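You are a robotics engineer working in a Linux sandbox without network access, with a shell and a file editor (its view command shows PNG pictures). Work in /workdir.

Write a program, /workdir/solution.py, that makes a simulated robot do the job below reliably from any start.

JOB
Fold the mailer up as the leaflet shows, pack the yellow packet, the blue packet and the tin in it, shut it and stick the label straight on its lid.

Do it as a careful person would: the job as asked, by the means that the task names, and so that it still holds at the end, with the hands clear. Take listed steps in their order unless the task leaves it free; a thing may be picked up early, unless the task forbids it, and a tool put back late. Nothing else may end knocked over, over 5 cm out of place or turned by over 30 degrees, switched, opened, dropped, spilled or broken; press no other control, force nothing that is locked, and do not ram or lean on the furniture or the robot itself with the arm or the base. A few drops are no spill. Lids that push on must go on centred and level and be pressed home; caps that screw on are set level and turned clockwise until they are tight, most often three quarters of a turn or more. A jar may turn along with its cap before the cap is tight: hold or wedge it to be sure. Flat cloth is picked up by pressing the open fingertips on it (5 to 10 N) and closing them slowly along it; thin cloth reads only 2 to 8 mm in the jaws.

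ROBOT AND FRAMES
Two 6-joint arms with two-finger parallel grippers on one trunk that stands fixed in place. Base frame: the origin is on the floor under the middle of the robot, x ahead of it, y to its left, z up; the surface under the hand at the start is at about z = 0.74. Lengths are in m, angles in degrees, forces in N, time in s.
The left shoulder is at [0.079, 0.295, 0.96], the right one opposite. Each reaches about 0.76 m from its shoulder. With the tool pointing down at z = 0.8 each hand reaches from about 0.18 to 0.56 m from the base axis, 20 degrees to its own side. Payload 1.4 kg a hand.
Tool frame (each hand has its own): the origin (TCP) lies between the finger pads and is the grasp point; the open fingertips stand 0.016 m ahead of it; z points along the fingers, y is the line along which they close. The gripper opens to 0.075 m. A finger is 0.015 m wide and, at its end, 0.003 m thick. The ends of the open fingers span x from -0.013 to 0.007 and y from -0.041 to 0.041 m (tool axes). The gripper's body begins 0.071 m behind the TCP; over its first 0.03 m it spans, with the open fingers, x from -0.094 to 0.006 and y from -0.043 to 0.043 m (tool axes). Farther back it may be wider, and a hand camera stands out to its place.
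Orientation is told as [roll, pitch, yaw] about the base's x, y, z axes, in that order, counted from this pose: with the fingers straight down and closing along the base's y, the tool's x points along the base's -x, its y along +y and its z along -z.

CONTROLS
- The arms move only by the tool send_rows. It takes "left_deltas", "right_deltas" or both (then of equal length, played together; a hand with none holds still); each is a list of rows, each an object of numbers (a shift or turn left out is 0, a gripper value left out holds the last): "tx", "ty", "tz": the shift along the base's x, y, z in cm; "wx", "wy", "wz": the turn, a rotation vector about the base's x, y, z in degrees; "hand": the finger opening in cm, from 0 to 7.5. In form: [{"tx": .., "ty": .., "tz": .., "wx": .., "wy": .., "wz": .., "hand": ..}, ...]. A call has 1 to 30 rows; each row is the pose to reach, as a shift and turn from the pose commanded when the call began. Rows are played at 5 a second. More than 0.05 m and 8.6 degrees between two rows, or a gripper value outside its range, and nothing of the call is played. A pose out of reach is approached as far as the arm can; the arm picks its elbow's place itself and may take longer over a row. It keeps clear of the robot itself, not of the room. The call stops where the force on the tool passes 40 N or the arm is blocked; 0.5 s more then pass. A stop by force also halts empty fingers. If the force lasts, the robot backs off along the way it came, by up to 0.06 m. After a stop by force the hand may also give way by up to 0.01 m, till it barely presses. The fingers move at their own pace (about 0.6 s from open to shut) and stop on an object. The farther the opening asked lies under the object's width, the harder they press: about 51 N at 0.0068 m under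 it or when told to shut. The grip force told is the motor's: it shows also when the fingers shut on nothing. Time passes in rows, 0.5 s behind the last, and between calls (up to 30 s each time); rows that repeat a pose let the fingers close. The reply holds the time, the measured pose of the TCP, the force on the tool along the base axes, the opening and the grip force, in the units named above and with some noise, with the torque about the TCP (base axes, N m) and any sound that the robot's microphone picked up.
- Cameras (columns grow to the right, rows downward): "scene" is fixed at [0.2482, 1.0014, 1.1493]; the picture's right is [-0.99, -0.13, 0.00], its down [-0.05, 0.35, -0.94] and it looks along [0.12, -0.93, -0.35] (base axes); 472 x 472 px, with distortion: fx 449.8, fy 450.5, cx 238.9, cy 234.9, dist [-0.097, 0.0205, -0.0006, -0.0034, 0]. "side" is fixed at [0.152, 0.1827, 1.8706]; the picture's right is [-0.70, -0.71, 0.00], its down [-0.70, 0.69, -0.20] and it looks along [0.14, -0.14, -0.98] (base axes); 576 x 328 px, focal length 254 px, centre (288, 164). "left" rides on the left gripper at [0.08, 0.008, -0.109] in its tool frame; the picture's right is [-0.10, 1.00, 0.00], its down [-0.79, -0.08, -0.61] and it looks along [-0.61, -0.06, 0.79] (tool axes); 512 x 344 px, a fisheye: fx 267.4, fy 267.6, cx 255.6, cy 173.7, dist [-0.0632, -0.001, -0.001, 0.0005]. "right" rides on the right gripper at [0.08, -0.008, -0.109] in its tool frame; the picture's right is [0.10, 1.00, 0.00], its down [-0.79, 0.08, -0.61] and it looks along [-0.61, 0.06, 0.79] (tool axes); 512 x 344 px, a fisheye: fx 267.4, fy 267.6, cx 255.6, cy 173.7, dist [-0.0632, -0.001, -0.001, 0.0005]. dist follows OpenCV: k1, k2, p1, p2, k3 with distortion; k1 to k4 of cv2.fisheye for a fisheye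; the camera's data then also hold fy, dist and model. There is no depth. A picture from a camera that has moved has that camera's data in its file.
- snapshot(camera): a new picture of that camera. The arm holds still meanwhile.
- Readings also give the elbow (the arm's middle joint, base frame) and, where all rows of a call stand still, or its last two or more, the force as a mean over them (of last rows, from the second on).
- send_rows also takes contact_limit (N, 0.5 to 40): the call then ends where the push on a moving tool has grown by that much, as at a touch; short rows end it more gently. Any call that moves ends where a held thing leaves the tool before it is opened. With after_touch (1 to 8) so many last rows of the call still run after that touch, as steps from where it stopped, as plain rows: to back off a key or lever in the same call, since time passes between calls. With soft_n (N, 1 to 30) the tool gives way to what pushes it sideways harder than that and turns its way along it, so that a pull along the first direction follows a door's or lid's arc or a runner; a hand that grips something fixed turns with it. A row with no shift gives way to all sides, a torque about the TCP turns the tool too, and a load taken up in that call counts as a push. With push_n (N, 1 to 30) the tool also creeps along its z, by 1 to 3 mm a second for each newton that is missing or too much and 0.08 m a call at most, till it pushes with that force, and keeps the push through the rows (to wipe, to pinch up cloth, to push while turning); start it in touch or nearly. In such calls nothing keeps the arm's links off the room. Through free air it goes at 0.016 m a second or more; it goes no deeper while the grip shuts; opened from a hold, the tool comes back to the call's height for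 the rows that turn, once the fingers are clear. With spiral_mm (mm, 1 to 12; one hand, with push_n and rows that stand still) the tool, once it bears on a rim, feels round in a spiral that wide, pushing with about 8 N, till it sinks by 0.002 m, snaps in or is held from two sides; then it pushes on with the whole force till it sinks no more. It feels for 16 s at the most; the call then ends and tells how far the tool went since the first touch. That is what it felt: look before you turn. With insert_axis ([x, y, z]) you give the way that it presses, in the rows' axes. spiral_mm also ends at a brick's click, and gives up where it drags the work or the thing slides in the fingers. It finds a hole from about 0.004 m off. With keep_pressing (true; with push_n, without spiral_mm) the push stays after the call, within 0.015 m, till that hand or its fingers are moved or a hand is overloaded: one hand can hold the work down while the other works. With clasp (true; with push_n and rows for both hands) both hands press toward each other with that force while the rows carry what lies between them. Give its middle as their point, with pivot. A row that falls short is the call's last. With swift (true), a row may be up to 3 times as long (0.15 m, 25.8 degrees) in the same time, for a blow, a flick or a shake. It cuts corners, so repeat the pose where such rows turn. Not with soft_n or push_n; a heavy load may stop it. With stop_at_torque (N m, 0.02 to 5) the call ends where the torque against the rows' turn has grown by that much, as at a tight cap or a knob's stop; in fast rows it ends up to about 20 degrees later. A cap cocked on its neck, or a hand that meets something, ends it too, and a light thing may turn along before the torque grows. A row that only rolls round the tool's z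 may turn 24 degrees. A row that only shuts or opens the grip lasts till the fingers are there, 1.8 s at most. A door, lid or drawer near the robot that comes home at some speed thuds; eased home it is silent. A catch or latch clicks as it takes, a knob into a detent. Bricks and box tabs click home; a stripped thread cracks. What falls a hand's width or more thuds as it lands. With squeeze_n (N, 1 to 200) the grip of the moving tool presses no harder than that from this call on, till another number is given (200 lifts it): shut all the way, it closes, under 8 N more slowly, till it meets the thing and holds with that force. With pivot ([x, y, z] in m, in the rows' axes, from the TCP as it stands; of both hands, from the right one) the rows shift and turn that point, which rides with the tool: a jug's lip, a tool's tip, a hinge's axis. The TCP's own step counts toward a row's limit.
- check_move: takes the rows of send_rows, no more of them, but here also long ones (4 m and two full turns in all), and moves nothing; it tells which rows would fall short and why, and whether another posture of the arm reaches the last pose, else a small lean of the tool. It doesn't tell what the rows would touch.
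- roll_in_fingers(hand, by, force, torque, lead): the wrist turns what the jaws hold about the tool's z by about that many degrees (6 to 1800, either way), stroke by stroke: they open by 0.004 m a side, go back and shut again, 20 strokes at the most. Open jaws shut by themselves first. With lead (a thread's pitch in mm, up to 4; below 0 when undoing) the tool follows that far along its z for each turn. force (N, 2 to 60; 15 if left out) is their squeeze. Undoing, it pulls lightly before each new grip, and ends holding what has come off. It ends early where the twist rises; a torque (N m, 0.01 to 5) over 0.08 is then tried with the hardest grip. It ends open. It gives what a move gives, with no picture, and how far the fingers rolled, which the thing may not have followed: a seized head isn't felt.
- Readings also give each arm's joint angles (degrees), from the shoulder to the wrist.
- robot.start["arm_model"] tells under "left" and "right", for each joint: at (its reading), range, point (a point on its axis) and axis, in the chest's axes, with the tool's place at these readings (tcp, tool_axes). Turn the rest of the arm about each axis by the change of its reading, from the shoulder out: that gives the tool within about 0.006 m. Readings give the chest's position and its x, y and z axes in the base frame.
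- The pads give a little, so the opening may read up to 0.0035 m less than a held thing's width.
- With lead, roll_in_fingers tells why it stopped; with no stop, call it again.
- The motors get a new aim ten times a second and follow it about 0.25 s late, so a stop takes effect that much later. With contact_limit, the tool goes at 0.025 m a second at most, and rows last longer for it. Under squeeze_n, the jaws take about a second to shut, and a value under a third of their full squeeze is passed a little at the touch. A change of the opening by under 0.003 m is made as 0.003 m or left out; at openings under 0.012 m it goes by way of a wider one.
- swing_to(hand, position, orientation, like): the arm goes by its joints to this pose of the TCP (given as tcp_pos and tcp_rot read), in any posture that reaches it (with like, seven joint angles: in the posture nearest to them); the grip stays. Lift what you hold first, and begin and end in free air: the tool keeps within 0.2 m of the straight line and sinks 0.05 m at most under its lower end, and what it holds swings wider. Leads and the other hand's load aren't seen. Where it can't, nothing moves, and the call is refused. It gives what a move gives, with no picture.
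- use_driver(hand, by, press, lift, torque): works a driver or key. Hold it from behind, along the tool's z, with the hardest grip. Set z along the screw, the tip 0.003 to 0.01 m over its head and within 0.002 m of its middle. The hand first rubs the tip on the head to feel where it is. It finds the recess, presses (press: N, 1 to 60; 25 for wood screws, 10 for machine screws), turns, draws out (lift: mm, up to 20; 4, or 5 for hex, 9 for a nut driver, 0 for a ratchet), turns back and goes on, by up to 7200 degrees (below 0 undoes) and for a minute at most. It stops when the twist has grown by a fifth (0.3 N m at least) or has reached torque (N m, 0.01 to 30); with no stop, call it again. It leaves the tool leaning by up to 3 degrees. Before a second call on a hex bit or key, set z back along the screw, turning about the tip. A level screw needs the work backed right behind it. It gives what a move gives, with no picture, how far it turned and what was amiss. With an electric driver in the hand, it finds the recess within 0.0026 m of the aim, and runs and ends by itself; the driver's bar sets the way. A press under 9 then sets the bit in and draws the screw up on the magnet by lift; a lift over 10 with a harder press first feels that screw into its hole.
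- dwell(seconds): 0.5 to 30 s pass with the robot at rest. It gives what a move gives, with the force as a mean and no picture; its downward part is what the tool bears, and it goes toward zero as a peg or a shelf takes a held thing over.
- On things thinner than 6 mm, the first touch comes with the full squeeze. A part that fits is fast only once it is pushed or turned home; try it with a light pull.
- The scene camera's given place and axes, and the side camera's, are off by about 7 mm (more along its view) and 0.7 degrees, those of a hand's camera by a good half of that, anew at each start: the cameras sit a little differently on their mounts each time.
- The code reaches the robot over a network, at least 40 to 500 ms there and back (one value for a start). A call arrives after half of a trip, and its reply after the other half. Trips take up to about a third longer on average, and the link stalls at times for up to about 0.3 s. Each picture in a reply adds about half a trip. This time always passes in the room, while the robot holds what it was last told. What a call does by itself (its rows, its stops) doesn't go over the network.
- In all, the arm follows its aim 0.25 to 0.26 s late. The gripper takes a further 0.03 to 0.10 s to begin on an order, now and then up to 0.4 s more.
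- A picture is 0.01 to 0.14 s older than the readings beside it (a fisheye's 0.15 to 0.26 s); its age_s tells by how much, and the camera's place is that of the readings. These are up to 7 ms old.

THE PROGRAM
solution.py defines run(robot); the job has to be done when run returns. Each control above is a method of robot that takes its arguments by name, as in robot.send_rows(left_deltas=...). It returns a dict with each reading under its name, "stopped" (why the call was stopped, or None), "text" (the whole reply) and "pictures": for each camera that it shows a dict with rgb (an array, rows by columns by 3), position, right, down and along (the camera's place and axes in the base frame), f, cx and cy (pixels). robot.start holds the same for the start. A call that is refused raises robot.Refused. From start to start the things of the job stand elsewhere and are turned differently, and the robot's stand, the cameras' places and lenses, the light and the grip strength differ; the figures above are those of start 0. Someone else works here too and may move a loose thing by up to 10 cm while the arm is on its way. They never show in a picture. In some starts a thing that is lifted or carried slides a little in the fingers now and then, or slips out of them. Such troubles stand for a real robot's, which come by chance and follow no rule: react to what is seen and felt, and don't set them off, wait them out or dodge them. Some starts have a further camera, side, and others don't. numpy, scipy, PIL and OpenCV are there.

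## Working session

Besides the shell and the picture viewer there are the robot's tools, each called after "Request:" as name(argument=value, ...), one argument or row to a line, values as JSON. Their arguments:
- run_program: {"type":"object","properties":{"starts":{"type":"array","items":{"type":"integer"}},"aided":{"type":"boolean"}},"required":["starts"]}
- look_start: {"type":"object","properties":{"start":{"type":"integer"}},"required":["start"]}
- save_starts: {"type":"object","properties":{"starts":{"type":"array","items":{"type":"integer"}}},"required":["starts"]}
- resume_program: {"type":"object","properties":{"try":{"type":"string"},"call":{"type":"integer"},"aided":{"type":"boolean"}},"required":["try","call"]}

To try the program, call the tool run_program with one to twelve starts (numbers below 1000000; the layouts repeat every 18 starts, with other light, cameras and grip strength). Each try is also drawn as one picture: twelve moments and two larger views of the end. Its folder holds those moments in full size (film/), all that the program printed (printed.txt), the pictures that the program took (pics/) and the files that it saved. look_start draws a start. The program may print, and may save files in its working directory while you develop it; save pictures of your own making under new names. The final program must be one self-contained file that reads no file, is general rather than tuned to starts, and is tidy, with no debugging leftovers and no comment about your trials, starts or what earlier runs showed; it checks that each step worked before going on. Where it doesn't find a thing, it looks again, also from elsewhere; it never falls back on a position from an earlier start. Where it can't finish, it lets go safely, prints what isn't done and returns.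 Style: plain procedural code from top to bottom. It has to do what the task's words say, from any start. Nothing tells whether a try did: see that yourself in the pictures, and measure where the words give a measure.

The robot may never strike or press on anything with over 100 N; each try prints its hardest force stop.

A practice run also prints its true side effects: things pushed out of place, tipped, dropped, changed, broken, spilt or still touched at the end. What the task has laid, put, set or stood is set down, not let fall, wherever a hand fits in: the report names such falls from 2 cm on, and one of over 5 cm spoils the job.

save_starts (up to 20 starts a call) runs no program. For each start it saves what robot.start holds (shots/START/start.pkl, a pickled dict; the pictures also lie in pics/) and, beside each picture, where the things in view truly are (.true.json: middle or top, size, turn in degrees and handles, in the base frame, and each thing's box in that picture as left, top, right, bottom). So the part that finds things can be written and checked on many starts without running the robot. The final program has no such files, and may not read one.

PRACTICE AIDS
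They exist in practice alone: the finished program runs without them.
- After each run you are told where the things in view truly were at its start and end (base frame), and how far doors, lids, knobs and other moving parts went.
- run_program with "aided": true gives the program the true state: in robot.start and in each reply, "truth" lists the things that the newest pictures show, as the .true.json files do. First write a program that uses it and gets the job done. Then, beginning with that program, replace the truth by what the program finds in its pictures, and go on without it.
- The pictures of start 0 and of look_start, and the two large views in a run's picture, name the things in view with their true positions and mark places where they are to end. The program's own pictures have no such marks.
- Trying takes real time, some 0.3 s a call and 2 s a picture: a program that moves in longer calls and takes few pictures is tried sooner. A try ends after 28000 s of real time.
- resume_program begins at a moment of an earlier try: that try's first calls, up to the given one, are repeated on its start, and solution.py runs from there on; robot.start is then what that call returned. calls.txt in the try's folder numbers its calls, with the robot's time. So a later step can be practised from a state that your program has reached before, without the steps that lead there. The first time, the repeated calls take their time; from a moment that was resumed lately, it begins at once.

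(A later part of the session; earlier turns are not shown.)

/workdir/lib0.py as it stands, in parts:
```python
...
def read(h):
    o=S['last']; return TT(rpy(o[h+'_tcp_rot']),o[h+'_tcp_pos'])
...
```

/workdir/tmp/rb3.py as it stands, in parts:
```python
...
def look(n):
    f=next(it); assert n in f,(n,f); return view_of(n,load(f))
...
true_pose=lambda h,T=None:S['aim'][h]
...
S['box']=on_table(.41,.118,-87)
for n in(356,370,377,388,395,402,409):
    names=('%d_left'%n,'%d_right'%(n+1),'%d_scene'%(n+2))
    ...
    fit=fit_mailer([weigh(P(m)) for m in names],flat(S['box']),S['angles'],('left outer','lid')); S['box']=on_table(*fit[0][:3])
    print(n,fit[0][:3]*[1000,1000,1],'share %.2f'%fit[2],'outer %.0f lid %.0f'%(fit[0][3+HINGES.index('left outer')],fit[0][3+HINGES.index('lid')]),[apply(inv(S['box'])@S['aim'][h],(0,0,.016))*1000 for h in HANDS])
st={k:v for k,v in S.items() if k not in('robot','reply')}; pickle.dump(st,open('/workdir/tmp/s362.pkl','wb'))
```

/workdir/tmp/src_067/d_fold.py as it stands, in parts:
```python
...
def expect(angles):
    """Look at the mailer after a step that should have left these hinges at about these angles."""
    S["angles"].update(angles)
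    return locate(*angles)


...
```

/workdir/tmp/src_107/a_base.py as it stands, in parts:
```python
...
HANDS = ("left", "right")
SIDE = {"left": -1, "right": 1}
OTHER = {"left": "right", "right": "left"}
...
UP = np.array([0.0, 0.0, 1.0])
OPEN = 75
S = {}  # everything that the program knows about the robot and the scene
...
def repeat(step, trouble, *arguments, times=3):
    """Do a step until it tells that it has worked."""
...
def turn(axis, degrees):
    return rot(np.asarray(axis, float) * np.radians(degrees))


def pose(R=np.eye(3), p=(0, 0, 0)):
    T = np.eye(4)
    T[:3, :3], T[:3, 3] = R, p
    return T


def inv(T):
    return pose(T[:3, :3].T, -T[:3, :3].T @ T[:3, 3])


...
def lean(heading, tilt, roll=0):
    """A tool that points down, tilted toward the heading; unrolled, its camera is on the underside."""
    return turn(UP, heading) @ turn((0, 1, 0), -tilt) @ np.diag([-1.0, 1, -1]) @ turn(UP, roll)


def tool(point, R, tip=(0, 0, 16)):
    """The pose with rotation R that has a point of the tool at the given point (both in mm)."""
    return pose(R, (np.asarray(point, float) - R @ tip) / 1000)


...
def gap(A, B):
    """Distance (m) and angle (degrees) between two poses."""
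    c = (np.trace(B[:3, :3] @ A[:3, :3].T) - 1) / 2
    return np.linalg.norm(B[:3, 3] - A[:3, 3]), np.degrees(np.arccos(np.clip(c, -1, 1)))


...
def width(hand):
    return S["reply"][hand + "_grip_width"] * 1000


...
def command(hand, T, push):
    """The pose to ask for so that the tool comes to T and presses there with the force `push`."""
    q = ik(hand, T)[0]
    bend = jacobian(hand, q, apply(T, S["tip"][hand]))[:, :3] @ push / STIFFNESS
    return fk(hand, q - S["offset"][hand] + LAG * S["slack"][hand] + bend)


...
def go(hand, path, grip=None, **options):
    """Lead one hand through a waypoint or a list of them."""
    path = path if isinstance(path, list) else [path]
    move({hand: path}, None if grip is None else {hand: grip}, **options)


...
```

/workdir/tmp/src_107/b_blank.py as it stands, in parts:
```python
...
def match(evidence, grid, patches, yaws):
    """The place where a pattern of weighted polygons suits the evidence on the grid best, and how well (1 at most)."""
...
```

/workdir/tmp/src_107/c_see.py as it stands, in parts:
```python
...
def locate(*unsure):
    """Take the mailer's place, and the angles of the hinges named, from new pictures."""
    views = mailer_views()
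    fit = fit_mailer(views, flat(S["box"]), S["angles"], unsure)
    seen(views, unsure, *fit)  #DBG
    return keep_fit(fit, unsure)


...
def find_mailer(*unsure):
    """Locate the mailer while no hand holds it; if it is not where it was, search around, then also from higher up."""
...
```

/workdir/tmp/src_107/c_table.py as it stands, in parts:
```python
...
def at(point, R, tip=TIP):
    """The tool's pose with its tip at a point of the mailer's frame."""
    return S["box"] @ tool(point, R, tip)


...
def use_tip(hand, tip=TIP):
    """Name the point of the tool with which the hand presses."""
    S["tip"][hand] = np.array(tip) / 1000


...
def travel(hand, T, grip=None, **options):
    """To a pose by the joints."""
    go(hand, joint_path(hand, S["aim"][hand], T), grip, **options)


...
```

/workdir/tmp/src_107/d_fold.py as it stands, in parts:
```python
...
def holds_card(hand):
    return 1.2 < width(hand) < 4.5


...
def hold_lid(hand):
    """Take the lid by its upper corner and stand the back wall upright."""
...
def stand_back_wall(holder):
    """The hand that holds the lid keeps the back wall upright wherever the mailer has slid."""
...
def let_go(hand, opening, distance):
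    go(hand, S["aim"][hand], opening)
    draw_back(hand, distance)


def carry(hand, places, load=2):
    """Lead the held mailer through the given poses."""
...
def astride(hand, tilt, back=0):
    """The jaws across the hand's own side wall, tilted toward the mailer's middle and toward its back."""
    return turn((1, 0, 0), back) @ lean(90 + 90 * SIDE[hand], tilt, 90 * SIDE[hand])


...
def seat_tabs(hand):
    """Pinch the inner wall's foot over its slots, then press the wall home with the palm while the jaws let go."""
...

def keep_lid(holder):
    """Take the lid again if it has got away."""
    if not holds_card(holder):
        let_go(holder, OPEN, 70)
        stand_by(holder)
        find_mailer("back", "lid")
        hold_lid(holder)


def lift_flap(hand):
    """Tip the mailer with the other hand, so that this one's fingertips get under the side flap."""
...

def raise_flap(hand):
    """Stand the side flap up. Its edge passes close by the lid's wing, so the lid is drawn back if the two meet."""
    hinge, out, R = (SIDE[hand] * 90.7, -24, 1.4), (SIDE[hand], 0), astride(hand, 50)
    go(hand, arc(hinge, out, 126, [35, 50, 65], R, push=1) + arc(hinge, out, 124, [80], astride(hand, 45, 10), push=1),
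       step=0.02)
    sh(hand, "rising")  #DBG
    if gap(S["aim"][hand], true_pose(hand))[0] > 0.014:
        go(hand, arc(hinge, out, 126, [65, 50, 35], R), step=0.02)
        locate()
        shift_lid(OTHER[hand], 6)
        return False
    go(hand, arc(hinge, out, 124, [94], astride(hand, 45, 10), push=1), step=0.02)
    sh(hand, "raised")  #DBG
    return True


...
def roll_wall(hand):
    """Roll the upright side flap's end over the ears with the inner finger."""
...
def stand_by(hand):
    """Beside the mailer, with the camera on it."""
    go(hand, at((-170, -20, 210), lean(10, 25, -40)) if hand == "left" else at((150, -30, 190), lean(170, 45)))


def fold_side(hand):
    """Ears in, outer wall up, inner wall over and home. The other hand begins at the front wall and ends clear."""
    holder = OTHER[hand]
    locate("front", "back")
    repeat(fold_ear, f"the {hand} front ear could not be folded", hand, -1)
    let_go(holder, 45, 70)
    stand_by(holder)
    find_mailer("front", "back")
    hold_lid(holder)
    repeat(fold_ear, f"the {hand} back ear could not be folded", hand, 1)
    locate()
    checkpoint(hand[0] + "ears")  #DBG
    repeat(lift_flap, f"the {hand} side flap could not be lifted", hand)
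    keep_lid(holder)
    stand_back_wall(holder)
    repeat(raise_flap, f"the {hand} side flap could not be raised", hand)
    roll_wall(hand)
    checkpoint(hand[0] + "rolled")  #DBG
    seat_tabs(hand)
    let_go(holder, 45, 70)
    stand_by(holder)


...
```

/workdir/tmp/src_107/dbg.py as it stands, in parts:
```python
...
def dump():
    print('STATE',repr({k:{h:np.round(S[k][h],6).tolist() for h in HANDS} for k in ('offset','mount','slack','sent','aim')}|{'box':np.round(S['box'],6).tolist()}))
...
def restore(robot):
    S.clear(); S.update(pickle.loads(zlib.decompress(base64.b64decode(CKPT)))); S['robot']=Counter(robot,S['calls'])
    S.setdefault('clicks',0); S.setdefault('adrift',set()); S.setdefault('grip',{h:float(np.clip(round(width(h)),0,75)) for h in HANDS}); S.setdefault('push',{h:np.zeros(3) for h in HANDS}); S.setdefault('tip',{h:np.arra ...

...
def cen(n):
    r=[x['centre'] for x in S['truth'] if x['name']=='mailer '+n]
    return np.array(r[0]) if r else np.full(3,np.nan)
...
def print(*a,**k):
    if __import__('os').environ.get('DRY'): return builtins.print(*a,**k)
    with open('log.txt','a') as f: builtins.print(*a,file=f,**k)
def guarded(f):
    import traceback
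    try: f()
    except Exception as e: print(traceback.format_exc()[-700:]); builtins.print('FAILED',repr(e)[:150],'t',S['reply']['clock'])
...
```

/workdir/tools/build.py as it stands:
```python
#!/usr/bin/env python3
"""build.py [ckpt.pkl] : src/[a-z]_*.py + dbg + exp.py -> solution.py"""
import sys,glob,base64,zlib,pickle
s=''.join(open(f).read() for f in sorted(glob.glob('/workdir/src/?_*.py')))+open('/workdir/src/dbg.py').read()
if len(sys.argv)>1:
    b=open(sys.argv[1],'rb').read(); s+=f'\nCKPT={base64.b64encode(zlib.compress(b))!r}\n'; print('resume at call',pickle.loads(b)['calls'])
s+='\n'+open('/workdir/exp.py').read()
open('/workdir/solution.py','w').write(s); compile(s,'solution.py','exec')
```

View /workdir/tmp/a.png

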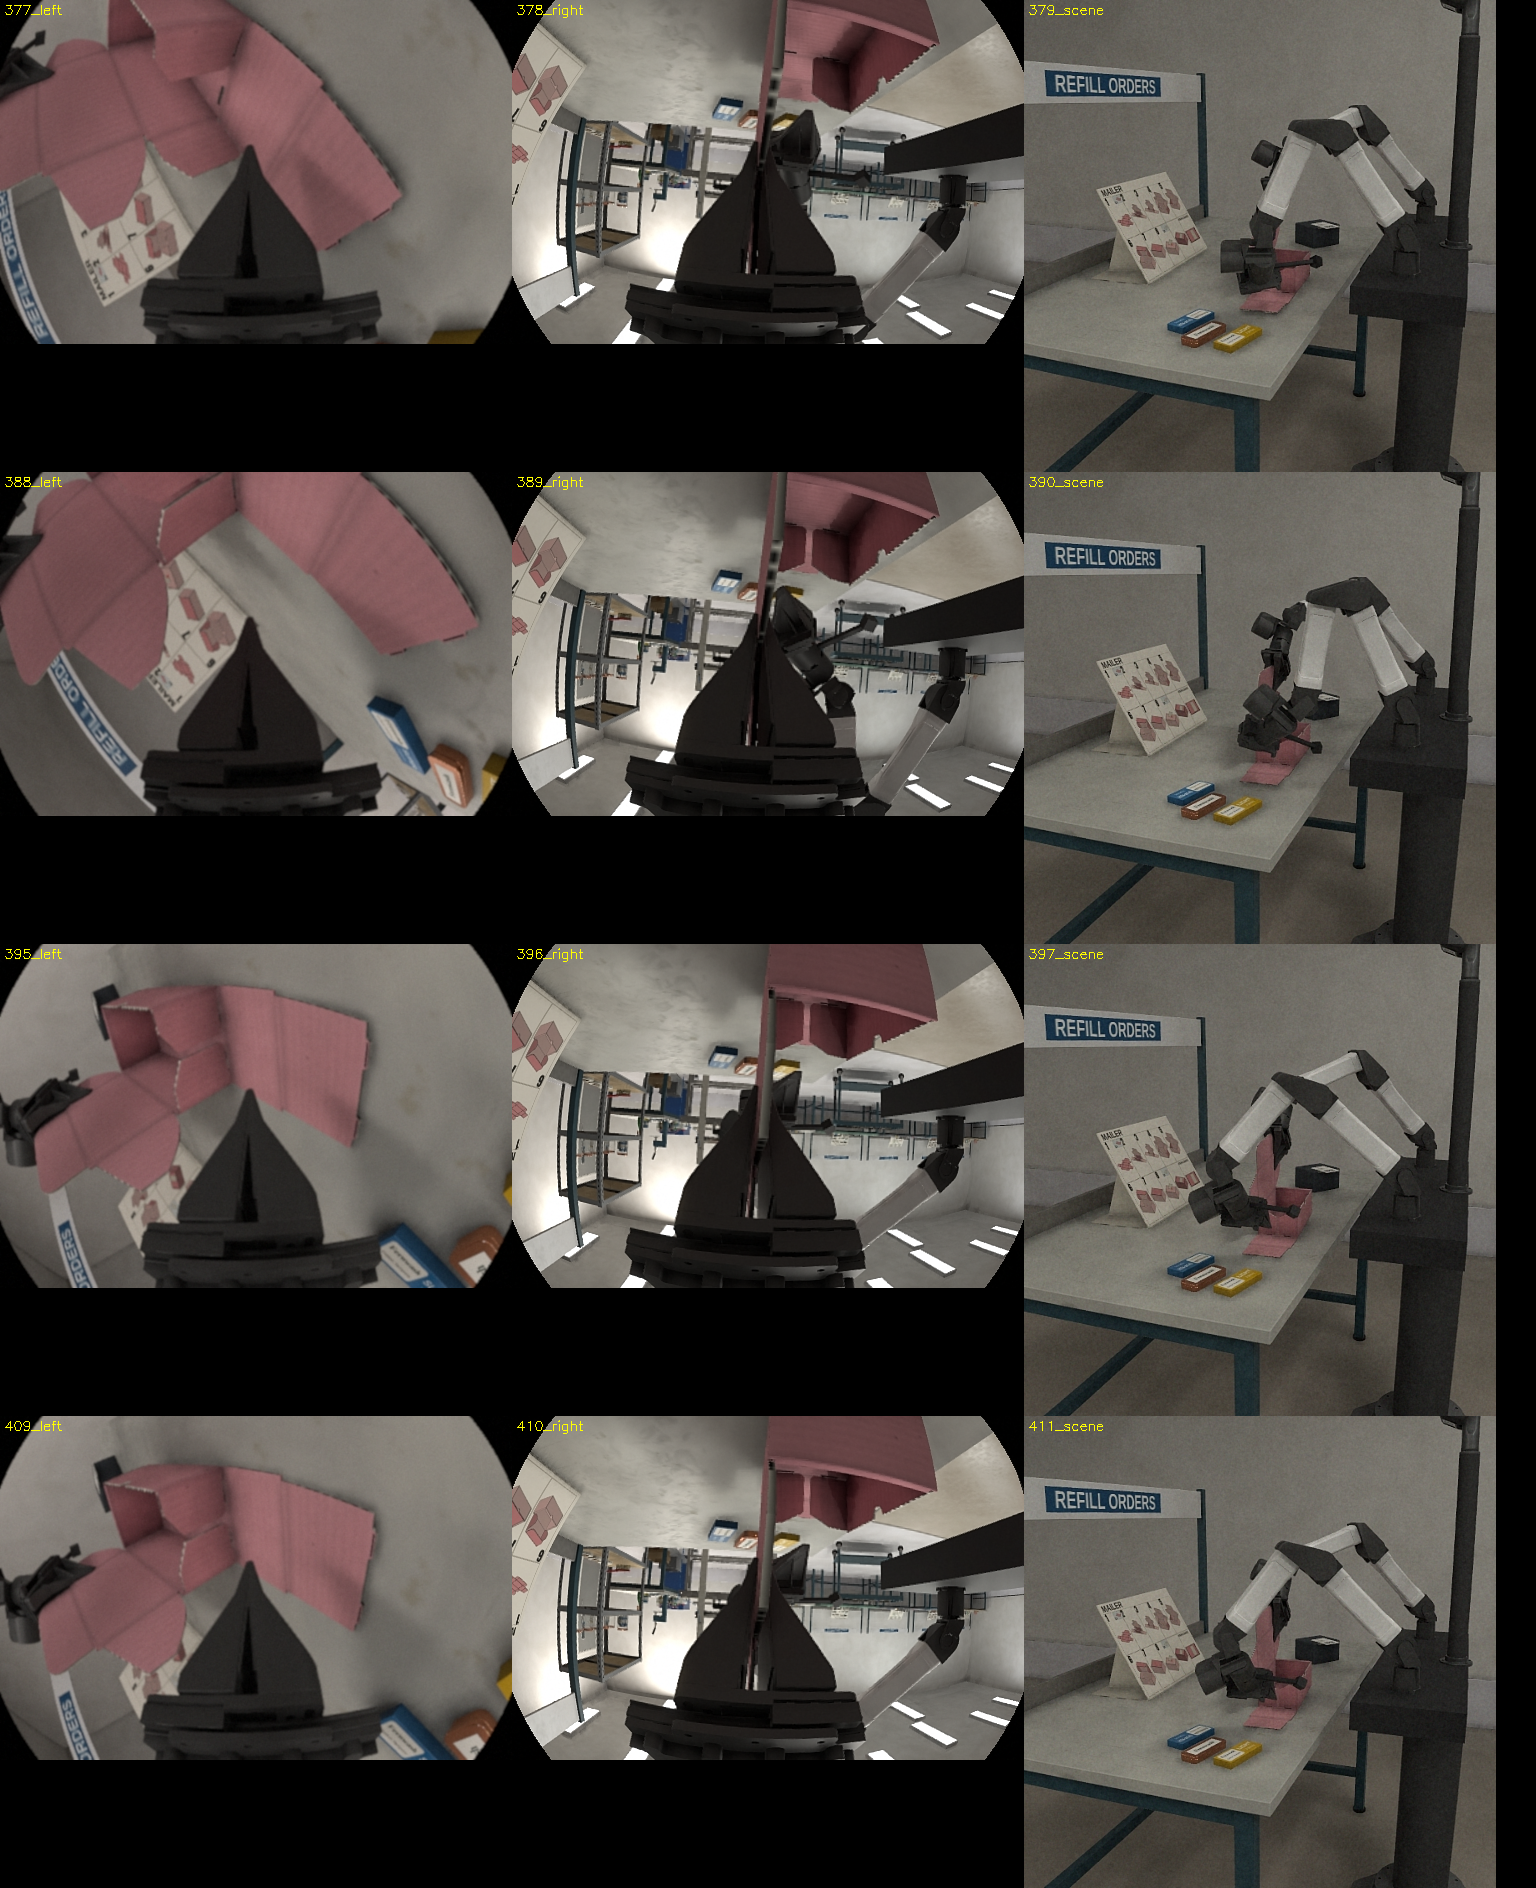

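```bash
cd /workdir; python3 - <<'E'
s=open('tmp/rb3.py').read()
s=s.replace("for n in(356,370,377,388,395,402,409):","for n in(377,388,395):").replace("    print(n,fit","    if n==388: G=S['aim']['right'].copy(); B=S['box'].copy()\n    print((inv(S['box'])@S['aim']['right'])[:3,2]*100)\n    print(n,fit")
s=s[:s.index("st={k")]+'''
R=turn((1,0,0),1)@lean(180,48)
S['aim']['right']=B@tool((62,55,158),R); print(gap(S['aim']['right'],G))
S['aim']['left']=B@tool((-205,-24,66),astride('left',50))
S['push']['right']=-7*UP; S['grip']={'left':0,'right':0}
S['sent']={h:command(h,S['aim'][h],S['push'][h]) for h in HANDS}
S['angles']['left outer']=0
st={k:v for k,v in S.items() if k not in('robot','reply')}; st['calls']=363; st['reply']={'left_grip_width':0.,'right_grip_width':0.003,'clock':0}
pickle.dump(st,open('/workdir/tmp/ck362.pkl','wb'))
'''
open('tmp/rb4.py','w').write(s)
E
python3 tmp/rb4.py runs/107_start362
cat > tmp/exp_flap.py <<'E'
_sh=sh
def sh(h,tag=''):
    if tag in('tilted','under'):
        for c in('left','right','scene'): look(c)
        print('   flap z',[np.round(cen('left '+n)[2]*1000-740) for n in('outer wall','wall top','inner wall')],'grip',S['reply']['right_finger_force'],width('right'),'axis err',gap(S['aim']['right'],true_pose('right')))
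    _sh(h,tag)
def prepare(robot):
    restore(robot); S['reply']=robot.start; S['truth']=robot.start.get('truth')
E
cat tmp/exp_flap.py > exp.py; cat >> exp.py <<'E'
def run(robot):
    prepare(robot)
    def f():
        sh('right','start')
        ok=lift_flap('left'); print('RESULT',ok)
        if not ok:
            let_go('right',OPEN,70); stand_by('right'); find_mailer('back','lid'); hold_lid('right')
            print('RESULT',lift_flap('left'))
    guarded(f)
E
python3 tools/build.py tmp/ck362.pkl
```

```text
{'left': array([ 1.15,  0.02, -0.21, -1.  ,  1.16, -3.56]), 'right': array([-1.6 ,  0.22,  0.11,  0.69, -0.64,  2.33])}
[-74.3   1.7 -66.9]
377 [416.8 118.4 -87.9] share 0.77 outer -1 lid 2 [array([-174.9,  -21.7,   46.5]), array([ 64.1,  54.4, 156.9])]
[-74.2   1.6 -67. ]
388 [418.5 119.2 -88. ] share 0.78 outer -1 lid 1 [array([-171.9,   20. ,   60.4]), array([ 65.1,  52.1, 156.9])]
[-74.3   0.2 -66.9]
395 [409.5 112.3 -87.4] share 0.61 outer -2 lid 3 [array([-209.9,  -12.8,   64. ]), array([ 62.3,  56.7, 150.3])]
(np.float64(0.004463314854564022), np.float64(0.3617514441465362))
resume at call 363
```

Request:
resume_program(
  try="107_start362",
  call=363,
  aided=true,
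)

```text
start 362: the program ran to its end; ended at 754 s after 39 calls; force stops 0; side effects: refill lid is still touched; refill flap is still touched; refill right dust is still touched; refill left inner is still touched; picture: runs/108_start362/film.png
truly, at the start (base frame, m): mailer middle [0.485, -0.043, 0.741], turned 144.0 degrees; packet middle [0.451, 0.377, 0.748], turned -130.0 degrees; mailer inside top [0.483, -0.046, 0.743], turned 144.0 degrees; packet middle [0.408, 0.208, 0.748], turned 30.0 degrees; tin middle [0.602, 0.389, 0.748], turned 175.0 degrees; label middle [0.406, -0.335, 0.815], turned -126.0 degrees; mailer right inner wall middle [0.317, 0.077, 0.741], turned to 0.0 degrees (shut 90.0, open 0.0); label feeder middle [0.436, -0.358, 0.777], turned -126.0 degrees; mailer right wall top middle [0.349, 0.054, 0.741], turned to 0.0 degrees (shut 90.0, open 0.0); mailer right front ear middle [0.446, 0.094, 0.741], turned to -0.0 degrees (shut 90.0, open 0.0); mailer right outer wall middle [0.381, 0.031, 0.741], turned to -0.0 degrees (shut 90.0, open 0.0); mailer tuck flap middle [0.331, -0.258, 0.741], turned to -0.0 degrees (shut 90.0, open 0.0); mailer right back ear middle [0.342, -0.051, 0.741], turned to 0.0 degrees (shut 90.0, open 0.0); mailer front wall middle [0.537, 0.03, 0.741], turned to 0.0 degrees (shut 90.0, open 0.0); mailer left lid wing middle [0.468, -0.25, 0.741], turned to 0.0 degrees (shut 90.0, open 0.0); mailer lid middle [0.381, -0.189, 0.741], turned to -0.0 degrees (shut 90.0, open 0.0)
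truly, at the end (base frame, m): mailer middle [0.395, 0.12, 0.745], turned -86.0 degrees; packet middle [0.38, 0.534, 0.748], turned -104.0 degrees; mailer inside top [0.399, 0.121, 0.746], turned -86.0 degrees; packet middle [0.519, 0.48, 0.748], turned 77.0 degrees; tin middle [0.459, 0.538, 0.748], turned -103.0 degrees; label middle [0.406, -0.335, 0.815], turned -126.0 degrees; mailer left inner wall middle [0.384, 0.308, 0.807], turned to 7.9 degrees (shut 90.0, open 0.0); mailer right lid wing middle [0.461, 0.018, 0.866], turned to 0.6 degrees (shut 90.0, open 0.0); mailer left wall top middle [0.385, 0.279, 0.78], turned to 8.6 degrees (shut 90.0, open 0.0); mailer lid middle [0.453, 0.124, 0.868], turned to 2.2 degrees (shut 90.0, open 0.0); mailer tuck flap middle [0.454, 0.123, 0.953], turned to -0.3 degrees (shut 90.0, open 0.0); mailer right wall top middle [0.406, 0.033, 0.817], turned to 90.2 degrees (shut 90.0, open 0.0); mailer left outer wall middle [0.387, 0.244, 0.762], turned to 25.8 degrees (shut 90.0, open 0.0); mailer left front ear middle [0.361, 0.204, 0.783], turned to 93.0 degrees (shut 90.0, open 0.0); mailer right back ear middle [0.434, 0.035, 0.778], turned to 89.5 degrees (shut 90.0, open 0.0); mailer right inner wall middle [0.404, 0.037, 0.781], turned to 89.2 degrees (shut 90.0, open 0.0)
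truly, parts that move: mailer right inner wall turns from 90 (shut) to 0 (open) degrees: 0 at the start, 0 to 111 on the way, 89.2 at the end; mailer right wall top turns from 90 (shut) to 0 (open) degrees: 0 at the start, 0 to 90.8 on the way, 90.2 at the end; mailer right front ear turns from 90 (shut) to 0 (open) degrees: -0 at the start, -7.9 to 161.8 on the way, 89.5 at the end; mailer right outer wall turns from 90 (shut) to 0 (open) degrees: -0 at the start, -0.2 to 90.4 on the way, 89.6 at the end; mailer tuck flap turns from 90 (shut) to 0 (open) degrees: -0 at the start, -0.3 to 3.8 on the way, -0.3 at the end; mailer right back ear turns from 90 (shut) to 0 (open) degrees: 0 at the start, -9.4 to 160.4 on the way, 89.5 at the end; mailer front wall turns from 90 (shut) to 0 (open) degrees: 0 at the start, -0.2 to 140.2 on the way, 89.8 at the end; mailer left lid wing turns from 90 (shut) to 0 (open) degrees: 0 at the start, -0.6 to 0.8 on the way, -0.6 at the end
```

```bash
cd /workdir; cat runs/108_start362/log.txt | cut -c1-220; ls runs/108_start362/pics/*.png | xargs -n1 basename | tr '\n' ' '; grep -h -E "^(tilted|under) " runs/098*/log.txt | cut -c1-150 | head -24
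```

```text
start r t710 62,57,150 e 6,-6,-8 F 2,-1,5 w2.3 low=6 |406 117 751 -87 t6
   flap z [np.float64(nan), np.float64(38.0), np.float64(45.0)] grip 53.2 2.3 axis err (np.float64(0.027980555662394185), np.float64(5.273471496653385))
tilted r t714 71,54,135 e 15,-9,-23 F -0,2,0 w2.3  |402 101 755 -89 t8
   flap z [np.float64(2.0), np.float64(2.0), np.float64(3.0)] grip 53.0 2.3 axis err (np.float64(0.010333365596375503), np.float64(1.7091514877497593))
under l t720 -202,-24,67 e 3,-0,1 F -1,0,-0 w0.0 low=6 |404 120 751 -86 t6
#DBG unchanged? 0.6415584415584416 0.5887096774193549
LOC 1 t720 share 0.59 doubt 1.2 moved -2,-2,1 err 5.8,3.2,-0.7 t6 left outer -2(1)/6
RESULT False
LOC 2 t728 share 0.89 doubt 0.9 moved -2,3,0 err 4.7,3.7,-0.6 t0 back 91(1)/nan lid -2(1)/nan
lid r t738 63,53,155 e 1,-2,-3 F 0,-0,-0 w2.3 lfe=93 |395 121 743 -86 t2
LOC 3 t740 share 0.85 doubt 1.0 moved 0,-9,0 err 5.4,5.6,-0.4 t0 back 90(0)/nan lid -1(1)/-1
#DBG lean 2.0068396285961683
   flap z [np.float64(nan), np.float64(86.0), np.float64(99.0)] grip 53.1 2.3 axis err (np.float64(0.007407773875151314), np.float64(1.8920150931781492))
tilted r t745 66,59,154 e 4,-5,-4 F -1,2,4 w2.3  |397 116 772 -87 t19
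   flap z [np.float64(22.0), np.float64(40.0), np.float64(67.0)] grip 53.2 2.3 axis err (np.float64(0.007172659418674695), np.float64(1.434314347659302))
under l t751 -201,-24,66 e 4,0,0 F -1,1,-0 w0.0 liw=8 lwt=9 low=26 lfe=93 |395 120 745 -86 t3
LOC 4 t751 share 0.82 doubt 1.1 moved 1,0,-0 err 5.8,6.1,-0.4 t3 left outer 31(1)/26
RESULT True
411_scene.png 414_left.png 415_right.png 416_scene.png 419_left.png 420_right.png 421_scene.png 422_left.png 423_right.png 424_scene.png 428_left.png 429_right.png 430_scene.png 435_left.png 436_right.png 437_scene.png 440_left.png 441_right.png 442_scene.png 445_left.png 446_right.png 447_scene.png 448_left.png 449_right.png 450_scene.png tilted l t424 -63,53,159 e -0,-2,1 F 3,-2,4 w2.3  |423 176 780 -80 t15
under r t428 205,-25,64 e 0,-1,-2 F 1,1,-1 w0.0 riw=8 rwt=8 row=24 rbe=96 |421 173 742 -80 t0
tilted r t540 80,45,137 e 17,-5,-21 F -0,1,-0 w2.3  |428 109 759 -89 t11
under l t544 -207,-23,64 e -2,1,-2 F -2,1,-0 w0.0 liw=12 lwt=13 low=20 |428 112 752 -87 t6
tilted l t504 -63,57,163 e 2,1,5 F 3,0,6 w2.3  |406 180 779 -78 t15
under r t508 204,-27,63 e -1,-3,-3 F 1,1,-1 w0.0 riw=8 rwt=8 row=24 rfe=93 rbe=93 |405 176 742 -79 t0
tilted r t621 64,54,156 e 1,-3,-2 F -1,1,3 w2.0  |412 129 770 -86 t18
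under l t625 -203,-26,66 e 2,-2,-0 F -1,0,-0 w0.0 liw=8 lwt=8 low=24 lfe=93 |411 133 743 -85 t1
tilted l t558 -61,56,163 e 3,1,5 F 3,-1,6 w2.0 lid=4 bw=87 |415 159 779 -83 t14
under r t561 206,-25,66 e 1,-1,-0 F 1,1,-0 w0.0 riw=8 rwt=8 lid=4 row=25 rfe=93 |414 155 742 -83 t0
tilted r t672 65,52,159 e 1,-0,1 F -1,3,4 w2.0  |411 110 769 -88 t18
under l t676 -204,-24,66 e 1,-0,-0 F -1,1,-1 w0.0 liw=8 lwt=8 low=25 lfe=93 |411 114 742 -88 t0
tilted l t470 -61,55,163 e 2,-1,5 F 2,-1,6 w2.1 lid=3 |418 173 778 -81 t14
under r t473 206,-26,63 e 1,-2,-3 F 0,1,-1 w0.0 riw=8 rwt=9 lid=3 row=24 |418 169 742 -81 t0
tilted r t587 67,55,155 e 3,-0,-3 F -2,2,2 w2.1  |414 116 770 -88 t18
under l t590 -203,-23,67 e 2,1,1 F -1,1,-1 w0.0 liw=8 lwt=8 low=26 lfe=94 |413 121 742 -88 t0
tilted l t447 -61,55,162 e 2,-1,4 F 3,-3,5 w2.4 lid=3 bw=87 |419 157 779 -83 t14
under r t450 207,-26,63 e 2,-2,-3 F 1,1,-1 w0.0 riw=8 rwt=8 lid=3 row=24 rfe=93 |418 153 742 -83 t0
tilted r t564 65,54,156 e 2,-0,-2 F -1,3,3 w2.1  |419 105 769 -90 t18
under l t567 -204,-25,65 e 1,-1,-1 F -1,1,-1 w0.0 liw=8 lwt=9 low=24 lfe=93 |419 109 742 -89 t0
tilted l t479 -62,55,165 e 3,1,7 F 4,-2,7 w2.3 lid=4 bw=87 |422 171 778 -80 t14
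under r t483 206,-25,63 e 1,-1,-3 F 1,1,-1 w0.0 riw=8 rwt=8 lid=4 row=24 |421 167 742 -80 t0
tilted r t592 66,56,158 e 2,1,-0 F -1,1,4 w2.0  |415 114 770 -87 t18
under l t596 -204,-25,68 e 1,-1,2 F -2,1,-0 w0.0 liw=8 lwt=9 low=25 |415 119 742 -87 t0
```

```bash
cd /workdir; python3 - <<'E'
import glob,re,numpy as np
rows=[]
for f in sorted(glob.glob('runs/0[789]*/log.txt')):
    for l in open(f):
        m=re.match(r'tilted (\w) t\d+ \S+ e (\S+) .*?(t\d+)?$',l.strip())
        if m: rows.append((np.linalg.norm([float(x) for x in m[2].split(',')]),m[1],f[5:-8],m[3]))
for h in 'lr':
    r=sorted(x for x in rows if x[1]==h); print(h,len(r),np.percentile([x[0] for x in r],(50,90)).round(1),[(round(x[0]),x[2],x[3]) for x in r[-14:]])
E
python3 - <<'E'
s=open('/workdir/src/d_fold.py').read()
a=s.index('def keep_lid(holder):'); b=s.index('def raise_flap(hand):')
s=s[:a]+'''def retake_lid(holder):
    let_go(holder, OPEN, 70)
    stand_by(holder)
    find_mailer("back", "lid")
    hold_lid(holder)


def keep_lid(holder):
    """Take the lid again if it has got away."""
    if not holds_card(holder):
        retake_lid(holder)


def lift_flap(hand):
    """Tip the mailer with the other hand, so that this one's fingertips get under the side flap."""
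    keep_lid(OTHER[hand])
    sg, holder, level, R, y = SIDE[hand], OTHER[hand], S["box"], astride(hand, 50), -24
    edge, angle = (137.5, 15) if hand == "right" else (90.7, 18)
    pivot = pose(p=(-edge * sg / 1000, 0, 0))
    use_tip(hand)
    travel(hand, at((sg * 260, y, 85), R), 0, rest=0)
    carry(holder, [level @ pivot @ pose(turn((0, 1, 0), -angle * sg)) @ inv(pivot)], 4)
    sh(holder, "tilted")  #DBG
    firm = gap(S["aim"][holder], true_pose(holder))[0] < 0.02  # the hand sinks if the lid turns in its fingers
    if firm:
        go(hand, [level @ tool((sg * x, y, 66), R) for x in (240, 205)], step=0.02)
    carry(holder, [level], 7)
    sh(hand, "under")  #DBG
    if firm:
        expect({f"{hand} outer": 27})
        if S["angles"][f"{hand} outer"] > 9:
            return True
    retake_lid(holder)
    return False


'''+s[b:]
s=s.replace('''side flap could not be lifted", hand)''','''side flap could not be lifted", hand, times=4)''')
open('/workdir/src/d_fold.py','w').write(s)
E
grep -n "^TIP" src/*.py
cat tmp/exp_flap.py > exp.py; cat >> exp.py <<'E'
def run(robot):
    prepare(robot)
    def f():
        hand,holder='left','right'
        repeat(lift_flap, "lift", hand, times=4)
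        keep_lid(holder); stand_back_wall(holder)
        repeat(raise_flap, "raise", hand)
        roll_wall(hand); seat_tabs(hand); let_go(holder,45,70); stand_by(holder); locate('lid'); sh('left','end')
    guarded(f)
E
python3 tools/build.py tmp/ck362.pkl
```

```text
l 85 [5.5 7.3] [(7, '080_start177', 't14'), (7, '084_start204', 't14'), (7, '091_start267', 't14'), (7, '080_start171', 't13'), (7, '093_start282', 't13'), (7, '098_start317', 't15'), (8, '071_start139', 't15'), (8, '098_start308', 't14'), (8, '091_start254', 't15'), (8, '080_start167', 't15'), (9, '072_start156', 't14'), (9, '093_start277', 't12'), (15, '080_start171', 't1'), (18, '093_start277', 't4')]
r 75 [3.5 5.4] [(4, '072_start155', 't18'), (4, '080_start164', 't18'), (5, '072_start150', 't18'), (5, '080_start166', 't18'), (5, '091_start268', 't18'), (5, '080_start174', 't18'), (5, '091_start269', 't18'), (5, '080_start169', 't18'), (6, '093_start271', 't18'), (6, '080_start162', 't18'), (8, '094_start288', 't18'), (10, '084_start227', 't19'), (14, '084_start215', 't17'), (27, '098_start270', 't11')]
src/c_table.py:5:TIP = np.array([0, 0, 16.0])
resume at call 363
```

Request:
resume_program(
  try="108_start362",
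  call=363,
  aided=true,
)

```text
start 362: the program ran to its end; ended at 795 s after 67 calls; force stops 0; side effects: none; picture: runs/109_start362/film.png
truly, at the start (base frame, m): mailer middle [0.485, -0.043, 0.741], turned 144.0 degrees; packet middle [0.451, 0.377, 0.748], turned -130.0 degrees; mailer inside top [0.483, -0.046, 0.743], turned 144.0 degrees; packet middle [0.408, 0.208, 0.748], turned 30.0 degrees; tin middle [0.602, 0.389, 0.748], turned 175.0 degrees; label middle [0.406, -0.335, 0.815], turned -126.0 degrees; mailer right inner wall middle [0.317, 0.077, 0.741], turned to 0.0 degrees (shut 90.0, open 0.0); label feeder middle [0.436, -0.358, 0.777], turned -126.0 degrees; mailer right wall top middle [0.349, 0.054, 0.741], turned to 0.0 degrees (shut 90.0, open 0.0); mailer right front ear middle [0.446, 0.094, 0.741], turned to -0.0 degrees (shut 90.0, open 0.0); mailer right outer wall middle [0.381, 0.031, 0.741], turned to -0.0 degrees (shut 90.0, open 0.0); mailer tuck flap middle [0.331, -0.258, 0.741], turned to -0.0 degrees (shut 90.0, open 0.0); mailer right back ear middle [0.342, -0.051, 0.741], turned to 0.0 degrees (shut 90.0, open 0.0); mailer front wall middle [0.537, 0.03, 0.741], turned to 0.0 degrees (shut 90.0, open 0.0); mailer left lid wing middle [0.468, -0.25, 0.741], turned to 0.0 degrees (shut 90.0, open 0.0); mailer lid middle [0.381, -0.189, 0.741], turned to -0.0 degrees (shut 90.0, open 0.0)
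truly, at the end (base frame, m): mailer middle [0.404, 0.118, 0.741], turned -87.0 degrees; packet middle [0.38, 0.534, 0.748], turned -104.0 degrees; mailer inside top [0.408, 0.118, 0.743], turned -87.0 degrees; packet middle [0.519, 0.48, 0.748], turned 77.0 degrees; tin middle [0.459, 0.538, 0.748], turned -103.0 degrees; label middle [0.406, -0.335, 0.815], turned -126.0 degrees; mailer left inner wall middle [0.399, 0.201, 0.779], turned to 90.9 degrees (shut 90.0, open 0.0); mailer left outer wall middle [0.399, 0.209, 0.778], turned to 89.6 degrees (shut 90.0, open 0.0); mailer left back ear middle [0.429, 0.207, 0.777], turned to 89.5 degrees (shut 90.0, open 0.0); mailer left front ear middle [0.369, 0.203, 0.777], turned to 89.5 degrees (shut 90.0, open 0.0); mailer left wall top middle [0.399, 0.205, 0.815], turned to 88.6 degrees (shut 90.0, open 0.0); mailer back wall middle [0.458, 0.121, 0.778], turned to 90.1 degrees (shut 90.0, open 0.0); mailer front wall middle [0.35, 0.114, 0.778], turned to 89.9 degrees (shut 90.0, open 0.0); mailer left lid wing middle [0.452, 0.227, 0.866], turned to -0.6 degrees (shut 90.0, open 0.0); mailer right lid wing middle [0.464, 0.015, 0.866], turned to 0.2 degrees (shut 90.0, open 0.0); mailer lid middle [0.458, 0.121, 0.867], turned to 0.2 degrees (shut 90.0, open 0.0)
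truly, parts that move: mailer right inner wall turns from 90 (shut) to 0 (open) degrees: 0 at the start, 0 to 89.2 on the way, 89.2 at the end; mailer right wall top turns from 90 (shut) to 0 (open) degrees: 0 at the start, 0 to 90.3 on the way, 90.1 at the end; mailer right front ear turns from 90 (shut) to 0 (open) degrees: -0 at the start, -0 to -0 on the way, -0 at the end; mailer right outer wall turns from 90 (shut) to 0 (open) degrees: -0 at the start, -0 to 89.6 on the way, 89.6 at the end; mailer tuck flap turns from 90 (shut) to 0 (open) degrees: -0 at the start, -0 to 0.5 on the way, 0.1 at the end; mailer right back ear turns from 90 (shut) to 0 (open) degrees: 0 at the start, 0 to 0 on the way, 0 at the end; mailer front wall turns from 90 (shut) to 0 (open) degrees: 0 at the start, 0 to 89.9 on the way, 89.9 at the end; mailer left lid wing turns from 90 (shut) to 0 (open) degrees: 0 at the start, -0.6 to 0 on the way, -0.6 at the end
```

```bash
cd /workdir; cat runs/109_start362/log.txt | cut -c1-170
```

```text
   flap z [np.float64(33.0), np.float64(39.0), np.float64(45.0)] grip 53.2 2.3 axis err (np.float64(0.02729704284861983), np.float64(5.169675897039175))
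tilted r t714 71,55,135 e 15,-9,-23 F -0,1,-0 w2.3  |403 102 756 -89 t8
   flap z [np.float64(nan), np.float64(2.0), np.float64(3.0)] grip 53.0 2.3 axis err (np.float64(0.010288394206226249), np.float64(1.932899339591421))
under l t718 -259,-22,86 e 1,2,1 F 0,-1,-0 w0.0  |405 118 752 -86 t6
LOC 1 t724 share 0.90 doubt 1.0 moved -4,1,1 err 4.1,4.0,-0.8 t0 back 90(1)/nan lid -1(1)/nan
lid r t734 63,55,155 e 1,-0,-3 F -0,0,0 w2.3  |398 121 743 -86 t1
LOC 2 t736 share 0.94 doubt 1.1 moved -0,-7,0 err 4.1,5.4,-0.4 t0 back 90(0)/90 lid 0(1)/-1
#DBG lean 1.3042408185245407
#DBG again lift ('left',)
   flap z [np.float64(72.0), np.float64(85.0), np.float64(98.0)] grip 52.9 2.3 axis err (np.float64(0.006549702813454817), np.float64(1.2370080287893253))
tilted r t741 66,57,154 e 3,-4,-4 F -1,2,4 w2.3  |399 115 771 -86 t19
   flap z [np.float64(21.0), np.float64(39.0), np.float64(65.0)] grip 53.4 2.3 axis err (np.float64(0.006618484607596798), np.float64(1.041628571750784))
under l t747 -203,-23,68 e 2,1,2 F -1,1,-1 w0.0 liw=8 lwt=9 low=25 lfe=93 |398 120 744 -86 t2
LOC 3 t747 share 0.83 doubt 1.1 moved 3,-1,-0 err 6.9,4.9,-0.5 t2 left outer 29(1)/25
#DBG lean 2.9659901276711196
rising l t753 -108,-24,125 e 5,-0,1 F -1,1,-0 w0.0 liw=6 lwt=7 lfe=93 low=80 lbe=93 |398 120 744 -86 t2
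raised l t754 -79,-23,127 e 3,1,2 F -2,2,0 w0.0 liw=8 lwt=10 lfe=93 lbe=93 |398 120 744 -86 t2
rolled l t765 -81,2,24 e -0,-10,-6 F 1,0,1 w30.4 liw=60 lwt=99 |400 119 742 -86 t0
LOC 4 t765 share 0.85 doubt 1.0 moved -2,5,-0 err 3.5,7.6,-0.9 t0 
pinched t771 w8.5 90.0 69.1 110.9 X84.6 z3.0 F1,-0,2 e0,1,-0 |403 118 -86 t0
LOC 5 t771 share 0.88 doubt 1.0 moved 1,1,0 err 3.3,5.8,-0.9 t0 
eased t775 w9.2 89.9 73.6 106.6 X84.7 z2.6 F-1,-4,6 e0,-0,6 |404 118 -87 t0
!! heard: click, click
press 10 t777 w9.2 89.7 80.7 99.6 X84.7 z1.8 F-1,-1,8 e2,0,-0 |404 118 -87 t0
press 18 t779 w9.2 89.9 80.8 99.5 X84.7 z1.7 F-2,-2,16 e1,-1,-2 |404 118 -87 t0
press 18 t781 w20.2 89.7 82.5 97.8 X84.6 z1.6 F-0,-1,13 e4,-0,-2 |404 118 -87 t0
press 23 t783 w20.2 89.7 88.2 92.1 X84.6 z0.9 F-0,1,15 e5,-1,-3 |404 118 -87 t0
off t786 w24.4 89.6 88.6 90.9 X83.6 z0.9 F1,1,-2 e4,2,-1 |404 118 -87 t0
LOC 6 t786 share 0.80 doubt 1.0 moved 6,1,-0 err 9.0,6.2,-0.0 t0 
#DBG palm [-90.0546 -38.4272  77.823 ]
LOC 7 t793 share 0.81 doubt 1.0 moved -2,-0,-0 err 7.0,6.0,-0.1 t0 lid 2(2)/0
end l t793 -87,19,20 e 5,2,-1 F 0,0,-0 w24.4  |404 118 741 -87 t0
```

```bash
cd /workdir; cat tools/final.py; python3 tools/final.py; cp solution.py tmp/solution_110.py; wc solution.py; diff tmp/solution_107.py solution.py
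```

```text
#!/usr/bin/env python3
"""final.py [out] : src/[a-z]_*.py without #DBG lines -> clean solution"""
import sys,glob,ast,builtins,re
s=''.join(open(f).read() for f in sorted(glob.glob('/workdir/src/?_*.py')))
s=''.join(l for l in s.splitlines(True) if '#DBG' not in l)
out=sys.argv[1] if len(sys.argv)>1 else '/workdir/solution.py'
tree=ast.parse(s); open(out,'w').write(s)
stored={n.id for n in ast.walk(tree) if isinstance(n,ast.Name) and isinstance(n.ctx,ast.Store)}|{n.name for n in ast.walk(tree) if isinstance(n,(ast.FunctionDef,ast.ClassDef))}|{a.arg for a in ast.walk(tree) if isinstance(a,ast.arg)}|{(a.asname or a.name) for a in ast.walk(tree) if isinstance(a,ast.alias)}|{n.name for n in ast.walk(tree) if isinstance(n,ast.ExceptHandler)}
loaded={n.id for n in ast.walk(tree) if isinstance(n,ast.Name) and isinstance(n.ctx,ast.Load)}
print('undefined',loaded-stored-set(dir(builtins)))
print('unused',stored-loaded-{'run','_'})
for f in ast.walk(tree):
    if isinstance(f,ast.FunctionDef):
        st={n.id for n in ast.walk(f) if isinstance(n,ast.Name) and isinstance(n.ctx,ast.Store)}|{a.arg for a in ast.walk(f) if isinstance(a,ast.arg)}
        ld={n.id for n in ast.walk(f) if isinstance(n,ast.Name) and isinstance(n.ctx,ast.Load)}
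        if st-ld-{'_'}: print('unused local',f.name,st-ld-{'_'})
L=s.splitlines(); print(len(L),'lines; >120:',sum(len(l)>120 for l in L),'max',max(map(len,L)))
print('no docstring:',[f.name for f in tree.body if isinstance(f,ast.FunctionDef) and not ast.get_docstring(f) and f.end_lineno-f.lineno>6])
undefined set()
unused set()
2252 lines; >120: 0 max 120
no docstring: ['start_up']
  2252  13496 100503 solution.py
1665a1666,1672
> def retake_lid(holder):
>     let_go(holder, OPEN, 70)
>     stand_by(holder)
>     find_mailer("back", "lid")
>     hold_lid(holder)
> 
> 
1669,1672c1676
<         let_go(holder, OPEN, 70)
<         stand_by(holder)
<         find_mailer("back", "lid")
<         hold_lid(holder)
---
>         retake_lid(holder)
1684,1686c1688,1690
<     tilted, S["box"] = S["box"], level
<     go(hand, [at((sg * 240, y, 66), R), at((sg * 205, y, 66), R)], step=0.02)
<     S["box"] = tilted
---
>     firm = gap(S["aim"][holder], true_pose(holder))[0] < 0.02  # the hand sinks if the lid turns in its fingers
>     if firm:
>         go(hand, [level @ tool((sg * x, y, 66), R) for x in (240, 205)], step=0.02)
1688,1689c1692,1697
<     expect({f"{hand} outer": 27})
<     return S["angles"][f"{hand} outer"] > 9
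---
>     if firm:
>         expect({f"{hand} outer": 27})
>         if S["angles"][f"{hand} outer"] > 9:
>             return True
>     retake_lid(holder)
>     return False
1763c1771
<     repeat(lift_flap, f"the {hand} side flap could not be lifted", hand)
---
>     repeat(lift_flap, f"the {hand} side flap could not be lifted", hand, times=4)
```

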